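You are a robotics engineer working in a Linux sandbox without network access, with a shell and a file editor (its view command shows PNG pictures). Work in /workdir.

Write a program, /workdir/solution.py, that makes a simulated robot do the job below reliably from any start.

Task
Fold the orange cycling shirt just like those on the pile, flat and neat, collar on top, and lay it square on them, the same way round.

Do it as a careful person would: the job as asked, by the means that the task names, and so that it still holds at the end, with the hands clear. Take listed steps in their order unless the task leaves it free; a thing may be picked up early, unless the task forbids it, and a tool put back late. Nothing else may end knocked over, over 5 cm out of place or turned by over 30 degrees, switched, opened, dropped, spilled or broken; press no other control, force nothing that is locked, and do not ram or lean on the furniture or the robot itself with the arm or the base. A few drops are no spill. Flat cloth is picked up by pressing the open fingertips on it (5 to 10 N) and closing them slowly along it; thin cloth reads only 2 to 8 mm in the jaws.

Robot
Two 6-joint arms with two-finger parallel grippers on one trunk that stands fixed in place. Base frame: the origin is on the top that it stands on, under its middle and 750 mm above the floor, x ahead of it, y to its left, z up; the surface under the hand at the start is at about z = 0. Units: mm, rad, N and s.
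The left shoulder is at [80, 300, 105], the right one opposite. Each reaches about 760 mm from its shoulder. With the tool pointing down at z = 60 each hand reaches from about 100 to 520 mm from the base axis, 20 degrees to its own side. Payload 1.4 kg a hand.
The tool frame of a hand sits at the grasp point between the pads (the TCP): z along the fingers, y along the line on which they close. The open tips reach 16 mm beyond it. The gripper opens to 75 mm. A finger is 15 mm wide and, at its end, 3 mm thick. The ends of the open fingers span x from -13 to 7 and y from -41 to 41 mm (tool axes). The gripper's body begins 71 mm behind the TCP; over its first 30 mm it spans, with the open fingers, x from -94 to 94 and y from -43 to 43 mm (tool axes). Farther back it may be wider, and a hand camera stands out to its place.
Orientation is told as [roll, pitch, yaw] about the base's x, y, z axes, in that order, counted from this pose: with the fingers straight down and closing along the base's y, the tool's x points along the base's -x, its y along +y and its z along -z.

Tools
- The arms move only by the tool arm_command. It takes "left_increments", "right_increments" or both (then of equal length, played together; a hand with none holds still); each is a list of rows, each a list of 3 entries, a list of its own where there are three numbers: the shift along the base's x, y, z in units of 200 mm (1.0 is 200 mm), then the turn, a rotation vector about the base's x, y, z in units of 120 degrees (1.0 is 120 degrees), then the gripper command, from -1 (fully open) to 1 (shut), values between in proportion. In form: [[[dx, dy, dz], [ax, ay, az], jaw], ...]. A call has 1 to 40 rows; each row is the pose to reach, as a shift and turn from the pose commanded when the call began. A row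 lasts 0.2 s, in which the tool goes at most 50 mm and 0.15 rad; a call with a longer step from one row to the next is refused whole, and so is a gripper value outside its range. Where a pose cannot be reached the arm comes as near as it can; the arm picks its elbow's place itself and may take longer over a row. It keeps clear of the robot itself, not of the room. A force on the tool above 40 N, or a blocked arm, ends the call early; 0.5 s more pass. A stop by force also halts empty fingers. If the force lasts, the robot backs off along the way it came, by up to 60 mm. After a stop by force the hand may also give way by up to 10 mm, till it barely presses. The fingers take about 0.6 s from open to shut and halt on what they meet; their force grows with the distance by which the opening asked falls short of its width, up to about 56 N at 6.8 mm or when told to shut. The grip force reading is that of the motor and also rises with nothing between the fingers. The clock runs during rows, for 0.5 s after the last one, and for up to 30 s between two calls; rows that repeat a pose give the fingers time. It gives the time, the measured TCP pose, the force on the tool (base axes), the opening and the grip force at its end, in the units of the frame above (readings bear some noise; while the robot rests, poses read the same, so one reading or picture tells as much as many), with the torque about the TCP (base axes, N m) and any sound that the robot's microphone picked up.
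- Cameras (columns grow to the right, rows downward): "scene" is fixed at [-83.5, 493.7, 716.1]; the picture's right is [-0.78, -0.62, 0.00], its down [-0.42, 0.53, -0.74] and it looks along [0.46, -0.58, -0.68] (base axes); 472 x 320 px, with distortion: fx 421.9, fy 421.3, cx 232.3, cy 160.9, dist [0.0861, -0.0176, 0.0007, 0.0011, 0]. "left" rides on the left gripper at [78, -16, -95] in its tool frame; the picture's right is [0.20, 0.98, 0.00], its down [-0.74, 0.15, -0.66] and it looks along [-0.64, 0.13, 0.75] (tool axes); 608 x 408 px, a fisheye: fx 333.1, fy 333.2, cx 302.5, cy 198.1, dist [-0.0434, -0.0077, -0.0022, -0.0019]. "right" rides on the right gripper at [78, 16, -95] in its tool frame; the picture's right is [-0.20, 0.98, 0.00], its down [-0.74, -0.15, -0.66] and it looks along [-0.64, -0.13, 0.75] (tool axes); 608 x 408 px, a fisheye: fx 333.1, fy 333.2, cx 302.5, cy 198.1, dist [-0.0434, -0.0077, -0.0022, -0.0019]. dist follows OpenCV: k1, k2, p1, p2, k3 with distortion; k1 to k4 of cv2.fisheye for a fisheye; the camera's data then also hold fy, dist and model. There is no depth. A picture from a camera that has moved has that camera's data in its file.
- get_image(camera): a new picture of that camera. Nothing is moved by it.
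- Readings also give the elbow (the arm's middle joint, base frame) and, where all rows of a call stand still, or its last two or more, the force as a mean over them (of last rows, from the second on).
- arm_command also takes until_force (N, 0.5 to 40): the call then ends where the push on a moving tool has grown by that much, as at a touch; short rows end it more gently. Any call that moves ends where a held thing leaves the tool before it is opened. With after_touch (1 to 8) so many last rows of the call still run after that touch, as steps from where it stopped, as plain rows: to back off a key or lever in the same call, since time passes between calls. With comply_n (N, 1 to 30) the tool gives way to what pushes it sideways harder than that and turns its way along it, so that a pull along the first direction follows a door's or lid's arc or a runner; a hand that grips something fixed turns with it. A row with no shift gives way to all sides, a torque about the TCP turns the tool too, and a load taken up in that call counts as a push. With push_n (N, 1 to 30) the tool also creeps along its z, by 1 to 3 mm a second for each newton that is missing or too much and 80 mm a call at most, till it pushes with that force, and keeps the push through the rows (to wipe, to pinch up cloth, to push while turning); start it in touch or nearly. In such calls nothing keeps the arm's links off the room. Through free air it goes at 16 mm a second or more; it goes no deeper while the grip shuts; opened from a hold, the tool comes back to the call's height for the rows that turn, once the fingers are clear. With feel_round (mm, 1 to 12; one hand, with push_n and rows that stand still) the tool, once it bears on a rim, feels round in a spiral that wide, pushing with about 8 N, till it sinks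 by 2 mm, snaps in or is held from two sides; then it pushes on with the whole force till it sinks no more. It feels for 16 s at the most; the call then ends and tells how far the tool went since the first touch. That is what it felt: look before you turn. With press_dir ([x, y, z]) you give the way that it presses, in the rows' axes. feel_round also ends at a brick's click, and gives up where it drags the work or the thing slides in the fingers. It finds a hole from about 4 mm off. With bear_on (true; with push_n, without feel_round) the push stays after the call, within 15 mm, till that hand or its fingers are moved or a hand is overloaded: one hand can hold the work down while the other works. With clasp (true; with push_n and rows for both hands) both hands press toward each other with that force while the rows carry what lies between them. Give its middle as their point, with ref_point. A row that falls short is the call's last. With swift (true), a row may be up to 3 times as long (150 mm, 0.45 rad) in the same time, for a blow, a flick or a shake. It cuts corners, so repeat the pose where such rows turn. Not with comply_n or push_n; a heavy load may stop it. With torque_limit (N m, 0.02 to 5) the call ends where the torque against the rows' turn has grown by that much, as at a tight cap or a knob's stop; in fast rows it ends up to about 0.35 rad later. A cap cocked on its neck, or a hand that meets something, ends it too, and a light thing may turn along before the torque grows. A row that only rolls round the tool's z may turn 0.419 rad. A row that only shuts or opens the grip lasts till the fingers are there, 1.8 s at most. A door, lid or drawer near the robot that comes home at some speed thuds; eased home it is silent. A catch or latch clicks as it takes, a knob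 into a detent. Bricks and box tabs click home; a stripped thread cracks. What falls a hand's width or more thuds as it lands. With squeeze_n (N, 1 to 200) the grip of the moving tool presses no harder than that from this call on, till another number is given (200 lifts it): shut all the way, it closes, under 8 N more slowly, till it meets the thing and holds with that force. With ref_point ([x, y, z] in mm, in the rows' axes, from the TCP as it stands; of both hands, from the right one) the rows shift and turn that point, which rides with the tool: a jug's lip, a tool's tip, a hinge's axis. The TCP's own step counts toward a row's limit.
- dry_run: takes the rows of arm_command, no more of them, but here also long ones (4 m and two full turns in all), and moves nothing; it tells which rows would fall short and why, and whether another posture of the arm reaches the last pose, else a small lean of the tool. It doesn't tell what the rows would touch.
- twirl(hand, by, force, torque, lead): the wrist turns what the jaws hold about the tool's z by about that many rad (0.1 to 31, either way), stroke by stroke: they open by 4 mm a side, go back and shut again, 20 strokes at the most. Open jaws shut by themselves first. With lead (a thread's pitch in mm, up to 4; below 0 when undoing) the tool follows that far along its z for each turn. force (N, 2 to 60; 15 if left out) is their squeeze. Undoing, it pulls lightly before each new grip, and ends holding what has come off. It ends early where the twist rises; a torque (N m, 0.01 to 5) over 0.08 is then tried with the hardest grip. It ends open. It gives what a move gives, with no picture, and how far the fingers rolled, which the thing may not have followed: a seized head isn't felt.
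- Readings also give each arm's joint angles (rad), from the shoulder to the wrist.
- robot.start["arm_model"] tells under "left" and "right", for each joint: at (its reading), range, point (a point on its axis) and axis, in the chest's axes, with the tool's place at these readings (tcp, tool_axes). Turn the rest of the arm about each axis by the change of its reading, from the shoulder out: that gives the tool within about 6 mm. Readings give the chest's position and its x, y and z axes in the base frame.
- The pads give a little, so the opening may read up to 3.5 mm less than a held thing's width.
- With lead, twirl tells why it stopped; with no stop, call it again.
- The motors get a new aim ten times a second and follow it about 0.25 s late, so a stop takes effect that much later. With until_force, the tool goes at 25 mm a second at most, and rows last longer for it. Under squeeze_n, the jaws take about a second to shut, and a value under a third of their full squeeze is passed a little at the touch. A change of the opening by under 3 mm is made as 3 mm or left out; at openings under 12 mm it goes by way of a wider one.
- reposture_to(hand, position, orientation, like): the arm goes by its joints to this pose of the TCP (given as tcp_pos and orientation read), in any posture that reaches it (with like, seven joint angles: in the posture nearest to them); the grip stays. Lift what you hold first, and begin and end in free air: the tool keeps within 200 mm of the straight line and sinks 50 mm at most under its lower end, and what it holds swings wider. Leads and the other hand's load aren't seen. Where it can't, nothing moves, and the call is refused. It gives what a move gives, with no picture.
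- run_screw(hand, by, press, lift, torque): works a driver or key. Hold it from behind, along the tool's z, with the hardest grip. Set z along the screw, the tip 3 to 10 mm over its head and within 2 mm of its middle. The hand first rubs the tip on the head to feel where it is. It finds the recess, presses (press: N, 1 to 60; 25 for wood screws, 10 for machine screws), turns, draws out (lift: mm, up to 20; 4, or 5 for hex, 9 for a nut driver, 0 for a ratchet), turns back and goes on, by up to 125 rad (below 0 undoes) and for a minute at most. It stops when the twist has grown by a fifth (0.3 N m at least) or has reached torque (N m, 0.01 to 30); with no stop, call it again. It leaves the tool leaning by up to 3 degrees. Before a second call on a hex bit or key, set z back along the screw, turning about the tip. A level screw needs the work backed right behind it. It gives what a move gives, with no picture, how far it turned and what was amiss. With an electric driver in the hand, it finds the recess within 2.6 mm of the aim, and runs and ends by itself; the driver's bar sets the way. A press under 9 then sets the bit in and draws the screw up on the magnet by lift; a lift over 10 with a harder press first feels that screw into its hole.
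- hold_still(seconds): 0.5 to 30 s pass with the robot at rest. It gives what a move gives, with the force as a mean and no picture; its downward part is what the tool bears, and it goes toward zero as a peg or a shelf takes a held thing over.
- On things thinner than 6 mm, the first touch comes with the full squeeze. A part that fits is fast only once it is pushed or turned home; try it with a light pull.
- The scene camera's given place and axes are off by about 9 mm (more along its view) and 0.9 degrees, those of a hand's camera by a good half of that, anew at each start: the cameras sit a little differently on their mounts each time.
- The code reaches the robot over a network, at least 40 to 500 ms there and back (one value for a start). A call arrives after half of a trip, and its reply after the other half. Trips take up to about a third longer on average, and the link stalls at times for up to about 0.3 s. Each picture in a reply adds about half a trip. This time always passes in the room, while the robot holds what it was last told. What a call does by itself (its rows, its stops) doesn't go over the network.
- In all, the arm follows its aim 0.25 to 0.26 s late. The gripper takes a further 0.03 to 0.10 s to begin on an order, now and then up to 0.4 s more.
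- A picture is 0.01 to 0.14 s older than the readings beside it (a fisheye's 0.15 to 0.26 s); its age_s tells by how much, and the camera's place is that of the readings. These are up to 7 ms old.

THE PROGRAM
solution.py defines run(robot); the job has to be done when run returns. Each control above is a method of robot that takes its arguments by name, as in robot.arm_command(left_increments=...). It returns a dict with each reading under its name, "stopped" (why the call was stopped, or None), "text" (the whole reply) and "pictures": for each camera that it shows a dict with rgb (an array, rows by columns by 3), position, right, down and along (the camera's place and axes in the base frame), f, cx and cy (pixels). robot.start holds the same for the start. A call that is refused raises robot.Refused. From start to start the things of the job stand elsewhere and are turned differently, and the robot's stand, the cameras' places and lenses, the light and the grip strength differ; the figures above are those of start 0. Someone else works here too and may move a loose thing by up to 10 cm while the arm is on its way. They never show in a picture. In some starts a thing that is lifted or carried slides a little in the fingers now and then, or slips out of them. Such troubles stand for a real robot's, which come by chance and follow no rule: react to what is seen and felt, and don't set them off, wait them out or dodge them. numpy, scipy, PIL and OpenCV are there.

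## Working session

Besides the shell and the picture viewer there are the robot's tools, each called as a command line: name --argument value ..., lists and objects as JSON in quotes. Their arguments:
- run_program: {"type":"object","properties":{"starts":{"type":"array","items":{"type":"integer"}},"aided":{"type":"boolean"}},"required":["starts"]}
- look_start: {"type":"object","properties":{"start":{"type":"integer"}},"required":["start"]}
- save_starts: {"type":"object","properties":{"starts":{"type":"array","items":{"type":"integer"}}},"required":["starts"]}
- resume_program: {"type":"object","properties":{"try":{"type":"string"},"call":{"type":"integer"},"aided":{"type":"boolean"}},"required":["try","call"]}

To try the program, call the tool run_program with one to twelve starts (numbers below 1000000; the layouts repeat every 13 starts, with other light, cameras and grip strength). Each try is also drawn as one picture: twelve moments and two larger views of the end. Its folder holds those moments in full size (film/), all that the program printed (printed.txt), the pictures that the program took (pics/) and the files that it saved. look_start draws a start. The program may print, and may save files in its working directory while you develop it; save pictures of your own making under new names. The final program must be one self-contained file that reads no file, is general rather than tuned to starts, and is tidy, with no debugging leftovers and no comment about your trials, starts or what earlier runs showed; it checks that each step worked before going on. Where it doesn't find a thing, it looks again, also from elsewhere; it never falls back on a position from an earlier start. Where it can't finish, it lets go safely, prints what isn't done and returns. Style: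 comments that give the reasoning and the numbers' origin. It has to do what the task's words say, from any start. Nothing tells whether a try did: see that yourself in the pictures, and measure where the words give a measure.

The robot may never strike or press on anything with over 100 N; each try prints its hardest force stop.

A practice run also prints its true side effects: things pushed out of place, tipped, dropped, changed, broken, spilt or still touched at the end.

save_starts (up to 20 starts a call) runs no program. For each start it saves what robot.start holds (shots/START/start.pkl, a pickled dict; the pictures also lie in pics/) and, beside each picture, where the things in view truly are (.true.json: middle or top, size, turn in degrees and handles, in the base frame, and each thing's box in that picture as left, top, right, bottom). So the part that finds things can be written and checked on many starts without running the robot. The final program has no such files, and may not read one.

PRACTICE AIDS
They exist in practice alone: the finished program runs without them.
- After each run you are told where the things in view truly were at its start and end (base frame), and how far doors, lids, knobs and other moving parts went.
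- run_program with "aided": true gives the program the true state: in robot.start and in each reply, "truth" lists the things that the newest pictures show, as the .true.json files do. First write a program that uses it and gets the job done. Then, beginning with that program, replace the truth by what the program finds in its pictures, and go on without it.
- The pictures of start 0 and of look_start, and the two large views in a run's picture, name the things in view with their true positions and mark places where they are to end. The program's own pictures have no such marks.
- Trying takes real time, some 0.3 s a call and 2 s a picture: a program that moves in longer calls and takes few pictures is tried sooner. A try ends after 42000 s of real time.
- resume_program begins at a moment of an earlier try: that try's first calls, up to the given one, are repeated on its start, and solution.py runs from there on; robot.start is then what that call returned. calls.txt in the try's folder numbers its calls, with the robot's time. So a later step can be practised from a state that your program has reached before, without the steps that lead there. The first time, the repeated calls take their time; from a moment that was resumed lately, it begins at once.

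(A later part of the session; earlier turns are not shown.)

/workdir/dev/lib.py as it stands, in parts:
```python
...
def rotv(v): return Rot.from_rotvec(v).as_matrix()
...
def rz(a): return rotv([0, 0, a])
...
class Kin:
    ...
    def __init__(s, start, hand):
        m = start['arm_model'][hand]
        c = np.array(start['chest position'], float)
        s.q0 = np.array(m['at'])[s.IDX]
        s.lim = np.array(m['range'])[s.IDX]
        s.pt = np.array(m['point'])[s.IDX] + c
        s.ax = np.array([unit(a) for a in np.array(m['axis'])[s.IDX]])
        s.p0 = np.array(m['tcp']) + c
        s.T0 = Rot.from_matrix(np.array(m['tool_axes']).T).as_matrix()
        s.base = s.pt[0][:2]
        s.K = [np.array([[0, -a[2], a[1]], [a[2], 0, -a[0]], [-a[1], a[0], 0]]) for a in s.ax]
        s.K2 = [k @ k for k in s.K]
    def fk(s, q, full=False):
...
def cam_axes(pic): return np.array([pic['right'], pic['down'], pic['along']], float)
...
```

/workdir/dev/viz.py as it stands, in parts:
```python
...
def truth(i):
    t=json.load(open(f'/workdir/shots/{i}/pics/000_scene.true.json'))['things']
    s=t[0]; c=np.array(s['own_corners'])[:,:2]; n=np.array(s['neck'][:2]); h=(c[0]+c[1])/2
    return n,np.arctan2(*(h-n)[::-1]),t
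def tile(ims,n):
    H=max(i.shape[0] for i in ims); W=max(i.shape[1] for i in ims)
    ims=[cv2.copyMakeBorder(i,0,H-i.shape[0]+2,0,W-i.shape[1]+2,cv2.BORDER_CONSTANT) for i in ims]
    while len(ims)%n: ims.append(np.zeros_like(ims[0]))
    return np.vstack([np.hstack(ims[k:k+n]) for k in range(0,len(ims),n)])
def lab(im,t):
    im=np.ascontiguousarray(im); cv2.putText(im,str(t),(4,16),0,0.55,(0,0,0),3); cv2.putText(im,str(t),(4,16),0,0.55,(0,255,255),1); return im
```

run_program --starts '[0,2,4,6,9,11]' --aided true

```text
start 0: the program ran to its end; ended at 47 s after 55 calls; force stops 0; side effects: none; picture: runs/005_start0/film.png
truly, at the start (base frame, mm): orange cycling shirt middle [280.0, -11.0, 2.0], its own corners (two of the hem, then the upper outer ends) [[526.0, 133.0, 2.0], [495.0, -199.0, 2.0], [143.0, -252.0, 3.0], [189.0, 251.0, 3.0]], the middle of its top edge [78.0, 8.0, 2.0], 100% lying open; folded blue shirt middle [341.0, 448.0, 31.0], turned 63.0 degrees; folded yellow shirt middle [337.0, 455.0, 10.0], turned 60.0 degrees
truly, at the end (base frame, mm): orange cycling shirt middle [280.0, -11.0, 2.0], its own corners (two of the hem, then the upper outer ends) [[526.0, 133.0, 2.0], [495.0, -199.0, 2.0], [143.0, -252.0, 3.0], [189.0, 251.0, 3.0]], the middle of its top edge [78.0, 8.0, 2.0], 100% lying open; folded blue shirt middle [341.0, 448.0, 31.0], turned 63.0 degrees; folded yellow shirt middle [337.0, 455.0, 10.0], turned 60.0 degrees
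es with the tool turned by [-0.227, -0.122, 0.0] rad about the base axes)", 'right hand would fall short': "row 1 (row 1: the arm would meet the robot's body; short by 21.0 mm and 0.052 rad; no clear posture reaches the last pose from here; it does with the tool turned by [-0.227, -0.122, 0.0] rad about the base axes)", 'truth': [{'name': 'orange cycling shirt', 'centre': [280.0, -11.0, 2.0], 'corners': [[495.0, -199.0, 2.0], [526.0, 133.0, 2.0], [189.0, 251.0, 3.0], [143.0, -252.0, 3.0]], 'top_z': 9.0, 'own_corners': [[526.0, 133.0, 2.0], [495.0, -199.0, 2.0], [143.0, -252.0, 3.0], [189.0, 251.0, 3.0]], 'lies_open': 1.0, 'neck': [78.0, 8.0, 2.0]}, {'name': 'folded blue shirt', 'centre': [341.0, 448.0, 31.0], 'size': [189.0, 229.0, 21.0], 'yaw': 63.0, 'tilt': 0, 'foot_top_z': [21.0, 42.0]}, {'name': 'folded yellow shirt', 'centre': [337.0, 455.0, 10.0], 'size': [189.0, 229.0, 21.0], 'yaw': 60.0, 'tilt': 0, 'foot_top_z': [-2.0, 22.0]}], 'pictures': {}}
cuff right [187, -225, 14] 119 (-0.15, -0.09) every row is in reach
cuff right [187, -225, 14] 119 (-0.3, -0.18) every row is in reach
cuff right [187, -225, 14] 75 (0, 0) every row is in reach
cuff right [187, -225, 14] 165 (0, 0) every row is in reach
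neck left [90, 0, 30] 0 (0, 0) left hand would fall short: row 1 (row 1: the arm would meet the robot's body; short by 21.0 mm and 0.07 rad; no clear posture reaches the last pose from here)
neck left [110, 0, 30] 0 (0, 0) every row is in reach
neck left [130, 0, 30] 0 (0, 0) every row is in reach
neck left [90, 0, 30] 0 (-0.3, 0) left hand would fall short: row 1 (row 1: the arm would meet the robot's body; short by 11.0 mm and 0.035 rad; no clear posture reaches the last pose from here)
neck left [90, 0, 30] 45 (0, 0) every row is in reach
neck left [90, 0, 30] 90 (0, 0) left hand would fall short: row 1 (row 1: the arm would meet the robot's body; short by 28.0 mm and 0.0 rad; no clear posture reaches the last pose from here; it does with the tool turned by [-0.192, 0.192, 0.0] rad about the base
neck right [90, 0, 30] 180 (0, 0) right hand would fall short: row 1 (row 1: the arm would meet the robot's body; short by 18.0 mm and 0.07 rad; no clear posture reaches the last pose from here)
neck left [110, 0, 30] 0 (0.3, 0) left hand would fall short: row 1 (row 1: the arm would meet the robot's body; short by 16.0 mm and 0.07 rad; no clear posture reaches the last pose from here; it does with the tool turned by [0.0, 0.262, 0.0] rad about the base a
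real 144

start 2: the program ran to its end; ended at 62 s after 42 calls; force stops 0; side effects: none; picture: runs/005_start2/film.png
truly, at the start (base frame, mm): orange cycling shirt middle [274.0, -3.0, 2.0], its own corners (two of the hem, then the upper outer ends) [[509.0, 159.0, 2.0], [502.0, -174.0, 2.0], [154.0, -253.0, 3.0], [164.0, 252.0, 3.0]], the middle of its top edge [71.0, 1.0, 2.0], 100% lying open; folded blue shirt middle [323.0, 481.0, 31.0], turned 121.0 degrees; folded yellow shirt middle [310.0, 486.0, 10.0], turned 118.0 degrees
truly, at the end (base frame, mm): orange cycling shirt middle [274.0, -3.0, 2.0], its own corners (two of the hem, then the upper outer ends) [[509.0, 159.0, 2.0], [502.0, -174.0, 2.0], [154.0, -253.0, 3.0], [164.0, 252.0, 3.0]], the middle of its top edge [71.0, 1.0, 2.0], 100% lying open; folded blue shirt middle [323.0, 481.0, 31.0], turned 121.0 degrees; folded yellow shirt middle [310.0, 486.0, 10.0], turned 118.0 degrees
real 165

start 4: the program ran to its end; ended at 60 s after 45 calls; force stops 0; side effects: none; picture: runs/005_start4/film.png
truly, at the start (base frame, mm): orange cycling shirt middle [429.0, -236.0, 2.0], its own corners (two of the hem, then the upper outer ends) [[448.0, 49.0, 2.0], [705.0, -163.0, 2.0], [552.0, -485.0, 3.0], [162.0, -165.0, 3.0]], the middle of its top edge [301.0, -393.0, 2.0], 100% lying open; folded blue shirt middle [285.0, 125.0, 31.0], turned 130.0 degrees; folded yellow shirt middle [269.0, 127.0, 10.0], turned 128.0 degrees
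truly, at the end (base frame, mm): orange cycling shirt middle [429.0, -236.0, 2.0], its own corners (two of the hem, then the upper outer ends) [[448.0, 49.0, 2.0], [705.0, -163.0, 2.0], [552.0, -485.0, 3.0], [162.0, -165.0, 3.0]], the middle of its top edge [301.0, -393.0, 2.0], 100% lying open; olive e-bike rear brake lever middle [9.0, -475.0, 332.0], turned to -0.0 degrees (shut 0.0, open 24.0); folded blue shirt middle [285.0, 125.0, 31.0], turned 130.0 degrees; folded yellow shirt middle [269.0, 127.0, 10.0], turned 128.0 degrees
truly, parts that move: olive e-bike rear brake lever turns from 0 (shut) to 24 (open) degrees: -0 at the start, -0 to -0 on the way, -0 at the end
real 168

start 6: the program ran to its end; ended at 60 s after 45 calls; force stops 0; side effects: none; picture: runs/005_start6/film.png
truly, at the start (base frame, mm): orange cycling shirt middle [468.0, -263.0, 2.0], its own corners (two of the hem, then the upper outer ends) [[584.0, -2.0, 2.0], [752.0, -290.0, 2.0], [497.0, -537.0, 2.0], [241.0, -103.0, 3.0]], the middle of its top edge [293.0, -365.0, 2.0], 100% lying open; folded blue shirt middle [270.0, 106.0, 31.0], turned 137.0 degrees; folded yellow shirt middle [257.0, 103.0, 10.0], turned 135.0 degrees
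truly, at the end (base frame, mm): orange cycling shirt middle [468.0, -263.0, 2.0], its own corners (two of the hem, then the upper outer ends) [[584.0, -2.0, 2.0], [752.0, -290.0, 2.0], [497.0, -537.0, 2.0], [241.0, -103.0, 3.0]], the middle of its top edge [293.0, -365.0, 2.0], 100% lying open; olive e-bike rear brake lever middle [9.0, -475.0, 332.0], turned to -0.0 degrees (shut 0.0, open 24.0); folded blue shirt middle [270.0, 106.0, 31.0], turned 137.0 degrees; folded yellow shirt middle [257.0, 103.0, 10.0], turned 135.0 degrees
truly, parts that move: olive e-bike rear brake lever turns from 0 (shut) to 24 (open) degrees: -0 at the start, -0 to -0 on the way, -0 at the end
real 172

start 9: the program ran to its end; ended at 44 s after 42 calls; force stops 0; side effects: none; picture: runs/005_start9/film.png
truly, at the start (base frame, mm): orange cycling shirt middle [288.0, 51.0, 2.0], its own corners (two of the hem, then the upper outer ends) [[530.0, 202.0, 2.0], [508.0, -130.0, 2.0], [156.0, -193.0, 3.0], [190.0, 311.0, 3.0]], the middle of its top edge [86.0, 65.0, 2.0], 100% lying open; folded blue shirt middle [333.0, 397.0, 31.0], turned 85.0 degrees; folded yellow shirt middle [323.0, 410.0, 10.0], turned 83.0 degrees
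truly, at the end (base frame, mm): orange cycling shirt middle [288.0, 51.0, 2.0], its own corners (two of the hem, then the upper outer ends) [[530.0, 202.0, 2.0], [508.0, -130.0, 2.0], [156.0, -193.0, 3.0], [190.0, 311.0, 3.0]], the middle of its top edge [86.0, 65.0, 2.0], 100% lying open; folded blue shirt middle [333.0, 397.0, 31.0], turned 85.0 degrees; folded yellow shirt middle [323.0, 410.0, 10.0], turned 83.0 degrees
truly, parts that move: olive e-bike rear brake lever turns from 0 (shut) to 24 (open) degrees: -0 at the start, -0 to -0 on the way, -0 at the end
real 133

start 11: the program ran to its end; ended at 47 s after 45 calls; force stops 0; side effects: none; picture: runs/005_start11/film.png
truly, at the start (base frame, mm): orange cycling shirt middle [431.0, -251.0, 2.0], its own corners (two of the hem, then the upper outer ends) [[508.0, 24.0, 2.0], [716.0, -235.0, 2.0], [500.0, -519.0, 3.0], [184.0, -126.0, 3.0]], the middle of its top edge [273.0, -378.0, 2.0], 100% lying open; folded blue shirt middle [240.0, 99.0, 31.0], turned 129.0 degrees; folded yellow shirt middle [224.0, 103.0, 10.0], turned 126.0 degrees
truly, at the end (base frame, mm): orange cycling shirt middle [431.0, -251.0, 2.0], its own corners (two of the hem, then the upper outer ends) [[508.0, 24.0, 2.0], [716.0, -235.0, 2.0], [500.0, -519.0, 3.0], [184.0, -126.0, 3.0]], the middle of its top edge [273.0, -378.0, 2.0], 100% lying open; folded blue shirt middle [240.0, 99.0, 31.0], turned 129.0 degrees; folded yellow shirt middle [224.0, 103.0, 10.0], turned 126.0 degrees
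truly, parts that move: olive e-bike rear brake lever turns from 0 (shut) to 24 (open) degrees: -0 at the start, -0 to -0 on the way, -0 at the end
real 144
```

```bash
cd /workdir; ls runs/005_start0
```

```text
calls.txt
film
film.png
log.txt
pics
printed.txt
solution.py
views.pkl
```

```bash
cd /workdir && cat > dev/t.py <<'E'
exec(open('/workdir/dev/viz.py').read())
ims=[]
for i in (2,6):
    out,tr,am=pickle.load(open(f'runs/005_start{i}/views.pkl','rb'))
    for h,tag,q,p,R,pic in out:
        if tag in('top','top3','pile','pile2','low'): ims.append(lab(cv2.resize(pic['rgb'][:,:,::-1],None,fx=.6,fy=.6,interpolation=cv2.INTER_AREA),f'{i} {h} {tag}'))
cv2.imwrite('dev/m.png',tile(ims,4))
E
python3 dev/t.py; grep -c . runs/005_start2/log.txt; grep -v "g [0-9.]* $" runs/005_start*/log.txt | head
```

```text
28
```

View /workdir/dev/m.png

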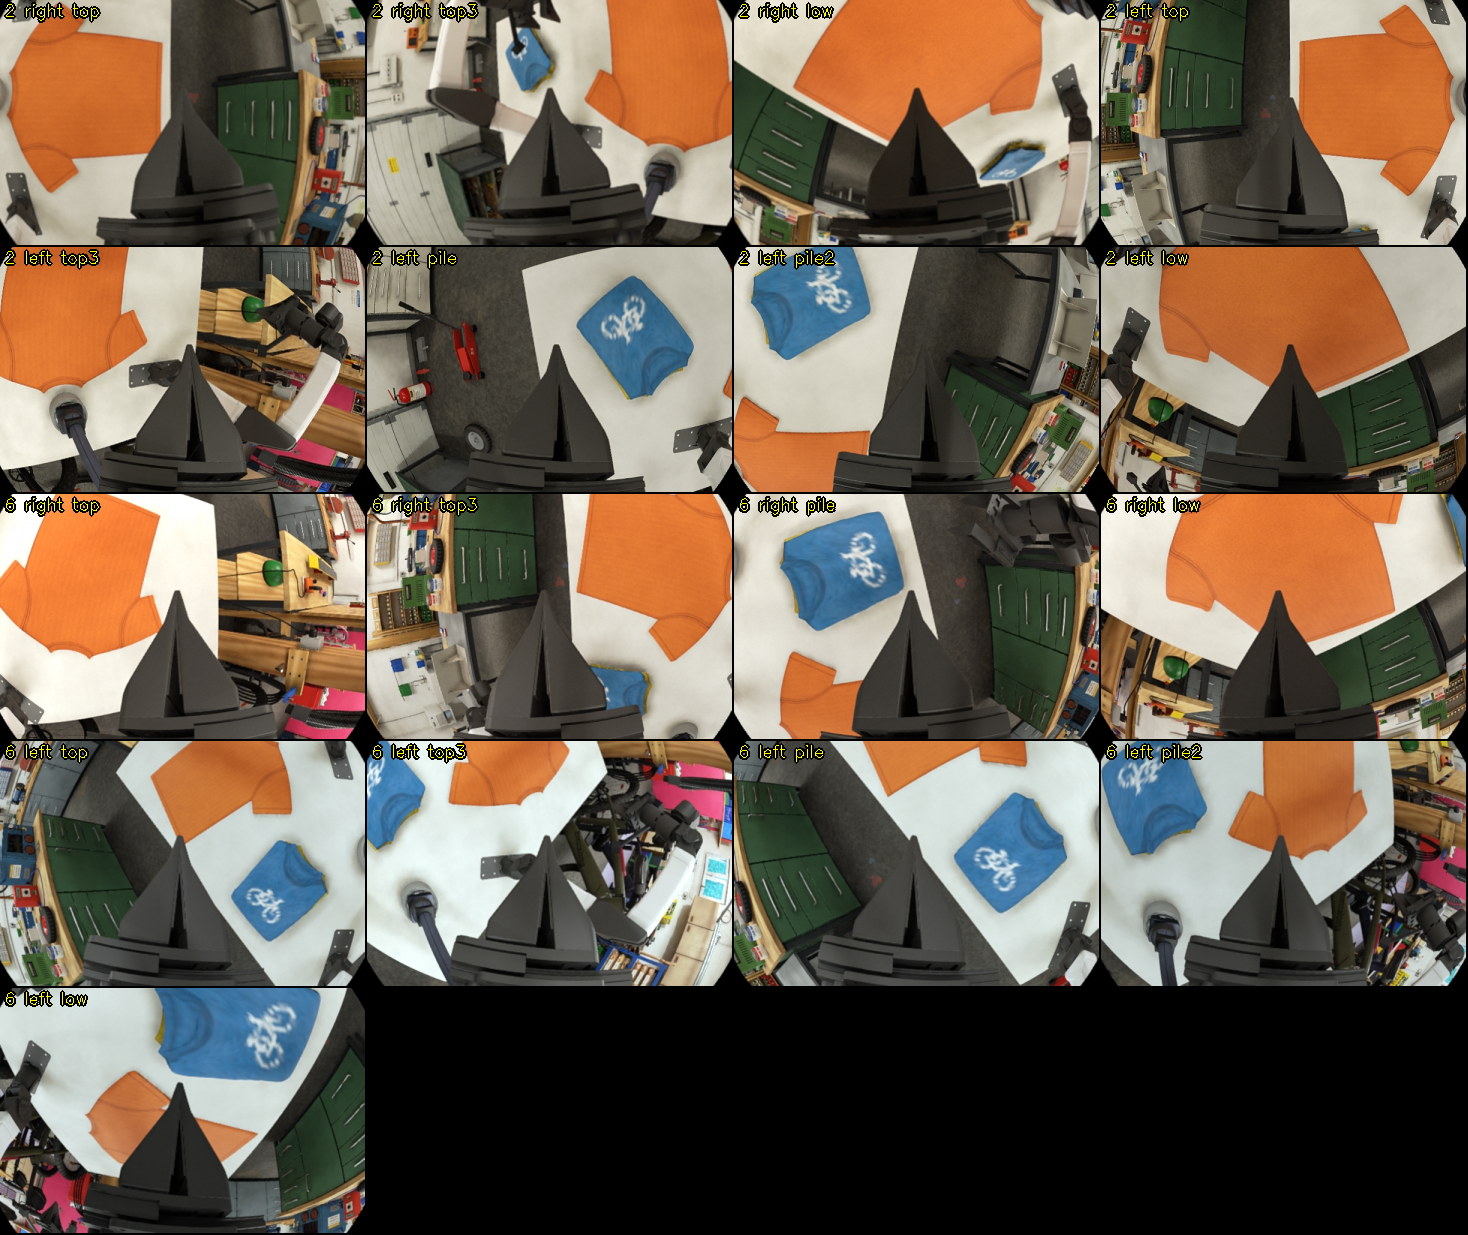

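```bash
cd /workdir && cat >> dev/lib.py <<'E'

def rays(pic, uv):
    """Unit rays in the camera's own axes."""
    x = (uv[:, 0] - pic['cx']) / pic['f']; y = (uv[:, 1] - pic['cy']) / pic['fy']
    k = pic['dist']
    if pic['model'] != 'fisheye':
        K = np.array([[pic['f'], 0, pic['cx']], [0, pic['fy'], pic['cy']], [0, 0, 1.0]])
        n = cv2.undistortPoints(uv.reshape(-1, 1, 2).astype(float), K, np.array(k, float)).reshape(-1, 2)
        d = np.c_[n, np.ones(len(n))]
        return d / np.linalg.norm(d, axis=1)[:, None]
    rd = np.hypot(x, y) + 1e-9
    t = rd.copy()
    for _ in range(12):
        t2 = t * t
        t = np.minimum(rd / (1 + t2 * (k[0] + t2 * (k[1] + t2 * (k[2] + t2 * k[3])))), 1.45)
    return np.c_[np.sin(t) * x / rd, np.sin(t) * y / rd, np.cos(t)]

def on_plane(d, A, c, z):
    w = d @ A
    return c[:2] + w[:, :2] * ((z - c[2]) / np.minimum(w[:, 2], -0.05))[:, None]

def poly_dist(P, poly):
    """Signed distance (outside positive) from points to a closed anticlockwise polygon."""
    a = poly; e = np.roll(poly, -1, 0) - a
    d = P[:, None] - a
    t = np.clip((d * e).sum(-1) / (e * e).sum(-1), 0, 1)
    r = d - t[..., None] * e
    n = (r * r).sum(-1)
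    i = n.argmin(1); k = np.arange(len(P))
    return np.sqrt(n[k, i]) * np.sign(r[k, i, 0] * e[i, 1] - r[k, i, 1] * e[i, 0])
E
cat > dev/cal.py <<'E'
exec(open('/workdir/dev/viz.py').read())
from scipy.ndimage import map_coordinates
def edge_points(pic):
    im=pic['rgb'].astype(np.float32)
    hsv=cv2.cvtColor(cv2.GaussianBlur(pic['rgb'],(0,0),.8),cv2.COLOR_RGB2HSV)
    m=((hsv[...,0]<19)|(hsv[...,0]>175))&(hsv[...,1]>85)&(hsv[...,2]>70)
    m=cv2.morphologyEx(m.astype(np.uint8),cv2.MORPH_OPEN,np.ones((3,3)))
    n,l,st,_=cv2.connectedComponentsWithStats(m)
    m=(l==1+st[1:,4].argmax()).astype(np.uint8)
    c=max(cv2.findContours(m,cv2.RETR_EXTERNAL,cv2.CHAIN_APPROX_NONE)[0],key=len)[:,0].astype(float)
    t=np.roll(c,-3,0)-np.roll(c,3,0); nr=np.c_[-t[:,1],t[:,0]]/(np.linalg.norm(t,axis=1)[:,None]+1e-9)
    s=np.arange(-4,4.01,.5)
    S=c[:,None]+nr[:,None]*s[:,None]
    ok=(S[...,0].min(1)>1)&(S[...,0].max(1)<606)&(S[...,1].min(1)>1)&(S[...,1].max(1)<406)
    B=map_coordinates(im[...,2],[S[...,1],S[...,0]],order=1)
    lo,hi=B[:,:2].mean(1),B[:,-2:].mean(1)
    ok&=(hi>110)&(hi-lo>45)
    f=np.clip((B-lo[:,None])/(hi-lo+1e-6)[:,None],0,1)
    off=4.25-f.sum(1)*.5
    return (c+nr*off[:,None])[ok][::2]
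half=np.array([(0,0),(-2,25),(-7,41),(-16,53),(-5,66),(22,135),(52,194),(88,252),(178,203),(165,166.5),(435,166.5)],float)
def outline(half): return np.vstack([half[::-1],half[1:]*[1,-1]])
if __name__=='__main__':
  allp=[]; data={}
  for i in (0,2,4,6,9,11):
    out,tr,am=pickle.load(open(f'runs/005_start{i}/views.pkl','rb'))
    n,ang,_=truth(i); Rs=rz(ang)[:2,:2]; poly=outline(half)
    for h,tag,q,p,R,pic in out:
        uv=edge_points(pic)
        if len(uv)<200 or tag=='park': continue
        d=rays(pic,uv); A=cam_axes(pic); c=pic['position']
        def pts(x): return (on_plane(d,A@rotv(x[:3]).T,c+x[3:],2.5)-n)@Rs
        def res(x): return np.r_[poly_dist(pts(x),poly),x[3:]/10]
        x=least_squares(res,np.zeros(6),loss='soft_l1',f_scale=2,x_scale=[.01]*3+[3]*3).x
        r=res(x)
        if np.median(np.abs(r))>1.5: continue
        allp.append(pts(x)); data.setdefault((i,h),[]).append((q,x,tag,d,A,c))
        tip=p+16*R[:,2]; dt=rotv(x[:3])@(tip-c)+c+x[3:]-tip
        if i in(2,6): print(i,h[0],tag.ljust(5),len(uv),'rot(tool)',np.round(np.degrees(R.T@x[:3]),1),'rot(base)',np.round(np.degrees(x[:3]),1),'dc',np.round(x[3:]),'dtip',np.round(dt),'med %.2f'%np.median(np.abs(r)))
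  P=np.vstack(allp); P[:,1]=np.abs(P[:,1])
  def res(x):
      hh=x.reshape(-1,2).copy(); hh[0,1]=0
      return np.r_[poly_dist(P[::5],outline(hh)),(x-half.ravel())*.3]
  x=least_squares(res,half.ravel(),loss='soft_l1').x; print(np.round(x.reshape(-1,2)).tolist())
  pickle.dump(data,open('dev/caldata.pkl','wb'))
E
python3 dev/cal.py
```

```text
2 r top   428 rot(tool) [-3.4 -2.3 -4. ] rot(base) [-1.7 -5.5 -0.4] dc [-56.  -0. -15.] dtip [-45.  -4.  -7.] med 0.89
2 r top2  413 rot(tool) [-3.3 -2.6 -3.9] rot(base) [-1.9 -5.3 -0.3] dc [-51.  -0. -18.] dtip [-41.  -4. -10.] med 0.70
2 r top3  279 rot(tool) [-1.9  2.9 -4.8] rot(base) [-3.6 -4.6  0.5] dc [-39.  18.   2.] dtip [-32.  11.  -5.] med 0.86
2 r low   322 rot(tool) [ 3.5 -0.3 -1.7] rot(base) [-1.9 -3.2  1. ] dc [-16.   1.  -3.] dtip [-12.  -1.  -2.] med 0.60
2 r low2  393 rot(tool) [ 3.2 -1.6 -0.6] rot(base) [-1.6 -3.2  0.7] dc [-10.   0. -10.] dtip [-4. -2. -7.] med 0.77
2 l top   407 rot(tool) [ 2.7 -0.   2.4] rot(base) [-0.3 -3.6 -0.4] dc [-46.   4. -12.] dtip [-39.   3.  -8.] med 0.90
2 l top2  389 rot(tool) [ 2.1 -0.9  2.6] rot(base) [ 0.7 -3.4 -0.4] dc [-42.  -2. -16.] dtip [-35.  -2. -11.] med 0.75
2 l top3  245 rot(tool) [0.8 0.8 3.4] rot(base) [ 2.2 -2.5 -1.4] dc [-32. -10. -13.] dtip [-30.  -6. -18.] med 0.92
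2 l low   336 rot(tool) [-1.1 -0.6  0. ] rot(base) [ 0.1 -1.2  0.2] dc [-22.  -0. -13.] dtip [-19.   0. -11.] med 0.56
2 l low2  412 rot(tool) [-0.9 -0.3 -0.6] rot(base) [ 0.5 -0.8  0.5] dc [-12.  -1. -14.] dtip [-10.   1. -14.] med 1.00
6 r top   352 rot(tool) [-2.7  1.  -4. ] rot(base) [-3.1 -3.2  2.1] dc [-34.  -7. -24.] dtip [-25. -11. -18.] med 1.06
6 r top2  349 rot(tool) [-3.1  0.4 -4.9] rot(base) [-4.2 -3.3  2.4] dc [-34.   0. -22.] dtip [-25.  -5. -15.] med 1.07
6 r top3  266 rot(tool) [ 4.2  4.  -3.4] rot(base) [-3.1 -5.8  1.5] dc [-48.  -0. -23.] dtip [-41.  -3. -20.] med 0.66
6 r low   361 rot(tool) [ 0.7 -2.  -4.9] rot(base) [-1.4 -2.2  4.7] dc [ -8. -10. -18.] dtip [ -4.  -4. -14.] med 1.07
6 r low2  412 rot(tool) [ 0.5 -2.5 -4.7] rot(base) [-0.8 -2.4  4.7] dc [-11. -11. -17.] dtip [ -3.  -7. -13.] med 1.15
6 l top   237 rot(tool) [ 3.6  0.8 -1.2] rot(base) [-2.9 -1.8  1.8] dc [-30. -10.   3.] dtip [-26. -13.   6.] med 1.39
6 l top2  239 rot(tool) [ 3.   0.9 -1.5] rot(base) [-2.9 -1.2  1.5] dc [-27. -12.   3.] dtip [-24. -16.   5.] med 1.41
6 l pile2 261 rot(tool) [-2.7  0.9 -3.1] rot(base) [-3.7 -1.1  1.8] dc [-29. -13. -31.] dtip [-25. -20. -26.] med 1.44
[[-1.0, 0.0], [-4.0, 24.0], [-5.0, 32.0], [-16.0, 51.0], [-6.0, 64.0], [26.0, 143.0], [52.0, 195.0], [89.0, 255.0], [180.0, 202.0], [165.0, 164.0], [435.0, 168.0]]
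```

```bash
cd /workdir && cat > dev/cal2.py <<'E'
exec(open('/workdir/dev/cal.py').read().split("if __name__")[0])
V=[]
for i in (0,2,4,6,9,11):
    out,tr,am=pickle.load(open(f'runs/005_start{i}/views.pkl','rb'))
    n,ang,_=truth(i); Rs=rz(ang)[:2,:2]
    for h,tag,q,p,R,pic in out:
        uv=edge_points(pic)
        if len(uv)<200 or tag=='park': continue
        uv=uv[::3]
        V.append(dict(i=i,h=h,tag=tag,q=q,p=p,R=R,uv=uv,d=rays(pic,uv),A=cam_axes(pic),c=pic['position'],n=n,Rs=Rs,x=np.zeros(6),pic={k:v for k,v in pic.items() if k!='rgb'}))
def pts(v,x): return (on_plane(v['d'],v['A']@rotv(x[:3]).T,v['c']+x[3:],2.5)-v['n'])@v['Rs']
H=half.copy()
for it in range(8):
    poly=outline(H)
    for v in V:
        res=lambda x: np.r_[poly_dist(pts(v,x),poly),x[3:]/(1.5 if it<5 else 4)]
        v['x']=least_squares(res,v['x'],loss='soft_l1',f_scale=1 if it>4 else 3,x_scale=[.01]*3+[3]*3).x; v['med']=np.median(np.abs(res(v['x'])))
    P=np.vstack([pts(v,v['x']) for v in V if v['med']<2.5]); P[:,1]=np.abs(P[:,1])
    def res(x):
      hh=x.reshape(-1,2).copy(); hh[0,1]=0
      return np.r_[poly_dist(P[::2],outline(hh)),(x-half.ravel())*.3]
    H=least_squares(res,H.ravel(),loss='soft_l1').x.reshape(-1,2); H[0,1]=0
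print(np.round(H).tolist(),np.median([v['med'] for v in V]))
for v in V:
    x=v['x'];R=v['R'];c=v['c'];tip=v['p']+16*R[:,2]; dt=rotv(x[:3])@(tip-c)+c+x[3:]-tip
    if v['i'] in(2,6) and v['med']<2: print(v['i'],v['h'][0],v['tag'].ljust(5),'rot(tool)',np.round(np.degrees(R.T@x[:3]),1),'rot(base)',np.round(np.degrees(x[:3]),1),'dc',np.round(x[3:]),'dtip',np.round(dt),'med %.2f'%v['med'])
pickle.dump((V,H),open('dev/caldata.pkl','wb'))
im=np.full((620,1200,3),255,np.uint8)
P=np.vstack([pts(v,v['x']) for v in V if v['med']<2])
for p in P: 
    a,b=int(2*abs(p[1])+20),int(2*p[0]+100)
    if 0<=a<620 and 0<=b<1200: im[a,b]=0
for p in H: cv2.circle(im,(int(2*p[0]+100),int(2*p[1]+20)),3,(0,0,255),1)
cv2.imwrite('dev/m.png',im[:560,:1020])
E
python3 dev/cal2.py
```

```text
[[-1.0, 0.0], [-3.0, 23.0], [-9.0, 41.0], [-17.0, 53.0], [-6.0, 65.0], [27.0, 147.0], [52.0, 194.0], [92.0, 260.0], [185.0, 203.0], [168.0, 165.0], [433.0, 166.0]] 0.3313344548792869
2 r top   rot(tool) [-0.6 -1.8 -1.9] rot(base) [-1.8 -1.9 -0.2] dc [-19.   0.  -6.] dtip [-15.  -4.  -4.] med 0.55
2 r top2  rot(tool) [-0.9 -1.8 -2.1] rot(base) [-1.8 -2.3 -0.1] dc [-21.  -1.  -8.] dtip [-16.  -5.  -5.] med 0.34
2 r top3  rot(tool) [-1.1  1.8 -2.4] rot(base) [-1.9 -2.6 -0.1] dc [-21.   2.  -0.] dtip [-16.  -1.  -4.] med 0.21
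2 r low   rot(tool) [ 2.4  0.4 -1.5] rot(base) [-1.8 -1.9  1. ] dc [-6.  1.  1.] dtip [-4. -1.  1.] med 0.25
2 r low2  rot(tool) [ 2.4 -0.6 -0.9] rot(base) [-1.5 -1.9  1. ] dc [-2. -0. -3.] dtip [ 1. -2. -2.] med 0.21
2 l top   rot(tool) [-0.1  0.2  0.5] rot(base) [ 0.1 -0.2 -0.5] dc [-11.  -1.  -4.] dtip [-10.  -1.  -4.] med 0.36
2 l top2  rot(tool) [-0.3 -0.1  0.7] rot(base) [ 0.5 -0.2 -0.5] dc [-10.  -1.  -7.] dtip [-10.  -0.  -6.] med 0.23
2 l top3  rot(tool) [ 0.7 -1.   1.1] rot(base) [ 1.3  0.3 -1.1] dc [ -5.  -2. -12.] dtip [ -7.   1. -14.] med 0.19
2 l low   rot(tool) [-0.3  0.2 -0.3] rot(base) [ 0.3 -0.   0.3] dc [-13.  -3.  -8.] dtip [-13.  -2.  -8.] med 0.31
2 l low2  rot(tool) [-0.4  0.6 -0.5] rot(base) [0.7 0.2 0.5] dc [-7. -2. -9.] dtip [-7. -0. -9.] med 0.30
6 r top   rot(tool) [-0.9 -0.6 -4.6] rot(base) [-4.1 -0.9  2.2] dc [-10.   3. -15.] dtip [ -7.  -3. -10.] med 0.33
6 r top2  rot(tool) [-0.9 -0.9 -4.6] rot(base) [-4.2 -0.7  2.2] dc [ -8.   2. -14.] dtip [-5. -4. -9.] med 0.37
6 r top3  rot(tool) [ 0.3  1.2 -4.7] rot(base) [-4.1 -1.1  2.4] dc [-2.  8. -1.] dtip [-3.  3. -5.] med 0.19
6 r low   rot(tool) [ 1.2 -0.9 -4.8] rot(base) [-2.  -1.1  4.5] dc [ -1.  -6. -11.] dtip [ 1. -1. -9.] med 0.49
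6 r low2  rot(tool) [ 1.1 -1.4 -4.6] rot(base) [-1.1 -1.1  4.6] dc [ -3.  -8. -11.] dtip [ 2. -4. -9.] med 0.54
6 l top   rot(tool) [ 2.4  1.9 -1.3] rot(base) [-3.1 -0.8  0.6] dc [-16.   0.   9.] dtip [-14.  -5.  10.] med 0.29
6 l top2  rot(tool) [ 2.2  2.  -1.6] rot(base) [-3.2 -0.4  0.6] dc [-16.  -2.   7.] dtip [-15.  -8.   7.] med 0.22
6 l pile2 rot(tool) [-1.6 -0.4 -2.6] rot(base) [-2.8  0.4  1.3] dc [-15.  -7.  -9.] dtip [-14. -12.  -6.] med 0.45
```

View /workdir/dev/m.png

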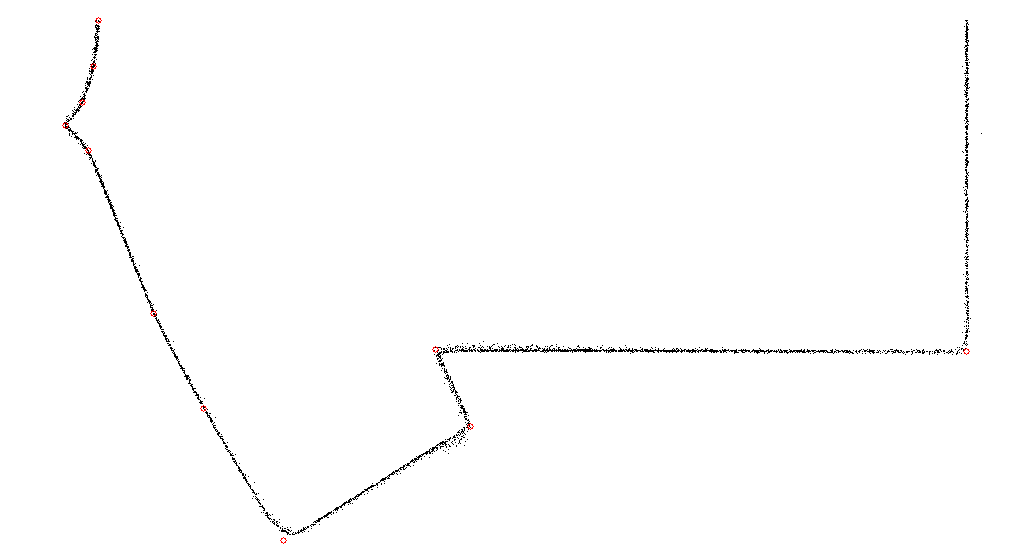

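```bash
cd /workdir && cat > dev/cal3.py <<'E'
exec(open('/workdir/dev/cal.py').read().split("if __name__")[0])
V,H=pickle.load(open('dev/caldata.pkl','rb'))
V=[v for v in V if v['med']<1.0]
keys=sorted({(v['i'],v['h']) for v in V})
K={k:Kin(pickle.load(open(f'shots/{k[0]}/start.pkl','rb')),k[1]) for k in keys}
for v in V:
    v['d']=v['d'][::2]
    p,R,P,A=K[v['i'],v['h']].fk(v['q'],True); v['JP'],v['JA']=P,A
    v['arm']=np.array([-np.cross(A[j],v['p']-P[j])[2]/400 for j in range(6)])
def corr(v,x,g,e):
    dq=x[:6]+g*v['arm']
    w=v['JA'].T@dq+v['R']@x[6:9]+e[:3]
    dc=np.cross(v['JA'],v['c']-v['JP']).T@dq+v['R']@x[9:12]+e[3:]
    dt=np.cross(v['JA'],v['p']+16*v['R'][:,2]-v['JP']).T@dq
    return np.r_[w,dc],dt
def pts(v,x): return (on_plane(v['d'],v['A']@rotv(x[:3]).T,v['c']+x[3:],2.5)-v['n'])@v['Rs']
sig=np.r_[np.radians([1,1,1.5,2,2,3,.4,.4,.4]),3,3,3]; se=np.r_[np.radians([.3]*3),1.5,1.5,1.5]
nk,nv,nh=len(keys),len(V),H.size
def unpack(X): return X[:12*nk].reshape(nk,12)*sig,X[12*nk:12*nk+6*nv].reshape(nv,6)*se,X[-nh-6:-nh]*.01,H+X[-nh:].reshape(-1,2)
def res(X):
    x,e,g,h=unpack(X); h=h.copy(); h[0,1]=0; poly=outline(h)
    return np.concatenate([poly_dist(pts(v,corr(v,x[keys.index((v['i'],v['h']))],g,e[j])[0]),poly)/1.0 for j,v in enumerate(V)]+[X[:-nh]*1.0,X[-nh:]*.1])
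from scipy.sparse import lil_matrix
n=12*nk+6*nv+6+nh; m=len(res(np.zeros(n))); S=lil_matrix((m,n)); r=0
for j,v in enumerate(V):
    k=keys.index((v['i'],v['h'])); s=slice(r,r+len(v['d'])); S[s,12*k:12*k+12]=1; S[s,12*nk+6*j:12*nk+6*j+6]=1; S[s,n-nh-6:]=1; r+=len(v['d'])
for j in range(n): S[r+j,j]=1
from scipy.optimize._numdiff import approx_derivative,group_columns
S=S.tocsr(); grp=group_columns(S); X=np.zeros(n)
for it in range(14):
    f=res(X); J=approx_derivative(res,X,sparsity=(S,grp),method='2-point',abs_step=1e-3).toarray()
    w=np.ones(m); w[:r]=1/np.sqrt(1+(f[:r]/(10 if it<4 else 1.5))**2)
    X-=np.linalg.solve(J.T@(J*w[:,None]),J.T@(f*w))
x,e,g,h=unpack(X); f=res(X)
print('med',np.median(np.abs(f[:r])),'sag',np.round(np.degrees(g),2)); print(np.round(h,1).tolist())
for k,xx in zip(keys,x): print(k,np.round(np.degrees(xx[:9]),1),np.round(xx[9:]), 'dtip low',[np.round(corr(v,xx,g,np.zeros(6))[1]) for v in V if (v['i'],v['h'])==k and v['tag']=='low2'])
print('rms offs',np.round(np.degrees(np.sqrt((x[:,:9]**2).mean(0))),2),'rms view',np.round(np.degrees(e[:,:3].std(0)),2),np.round(e[:,3:].std(0),1))
E
time python3 dev/cal3.py
```

```text
med 0.2808137462415019 sag [ 0.   -0.03  0.04  0.83  0.47  0.23]
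[[0.6, 0.0], [-2.0, 23.1], [-7.7, 41.5], [-16.5, 53.1], [-4.6, 65.8], [31.5, 155.2], [69.9, 223.8], [95.3, 261.4], [187.6, 203.6], [170.2, 165.1], [431.9, 164.2]]
(0, 'left') [ 0.9 -0.8  2.3 -2.7  0.4  1.6  0.1 -0.1  0.2] [-6. -6.  1.] dtip low [array([-3., -4., -7.])]
(0, 'right') [ 0.9 -0.9  1.4 -1.7 -0.3  1.2  0.3 -0.1 -0.1] [0. 3. 0.] dtip low [array([-5.,  4., -2.])]
(2, 'left') [-0.1 -0.2  1.7 -0.5 -0.8  0.2 -0.2 -0.1  0.2] [-0. -5.  2.] dtip low [array([-4.,  3., -5.])]
(2, 'right') [ 0.7  0.   0.   0.6  1.7 -0.6  0.   0.  -0. ] [-3.  0. -1.] dtip low [array([ 1., -4., -0.])]
(4, 'left') [-0.1 -0.4 -0.1 -0.7 -1.2 -1.3  0.1 -0.3  0. ] [-6.  0. -2.] dtip low []
(4, 'right') [-0.6  1.4 -0.6  1.  -0.5  0.3 -0.1 -0.2  0.1] [-2. -2.  1.] dtip low [array([-1., -2., -4.])]
(6, 'left') [ 0.7 -0.6 -0.2 -1.3 -1.4  2.3  0.8  0.4 -0.2] [-3.  3. -1.] dtip low []
(6, 'right') [ 1.   0.6  0.7 -1.1  1.7 -3.8 -0.1 -0.3 -0.1] [-1.  1.  2.] dtip low [array([ 2., -3., -7.])]
(9, 'left') [-1.2  1.   1.8  1.  -0.8 -1.9 -0.7 -0.5  0.1] [-3. -2.  3.] dtip low [array([ -2.,  13., -10.])]
(9, 'right') [ 1.8 -0.1  1.2 -2.8  1.  -2.6  0.  -0.  -0.1] [-4.  1.  2.] dtip low [array([-2.,  7., -7.])]
(11, 'left') [-1.4  0.6  2.1  1.  -1.1 -2.8 -0.4 -0.2 -0.1] [-6.  4.  0.] dtip low []
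(11, 'right') [ 0.1 -0.6  1.1 -1.1 -0.4 -3.1 -0.1 -0.1 -0.1] [0. 3. 0.] dtip low [array([-1., -0., -2.])]
rms offs [0.94 0.71 1.33 1.49 1.06 2.12 0.35 0.24 0.12] rms view [0.2  0.15 0.16] [0.9 1.  1. ]
real	0m9.021s
user	0m10.680s
sys	0m0.172s
```

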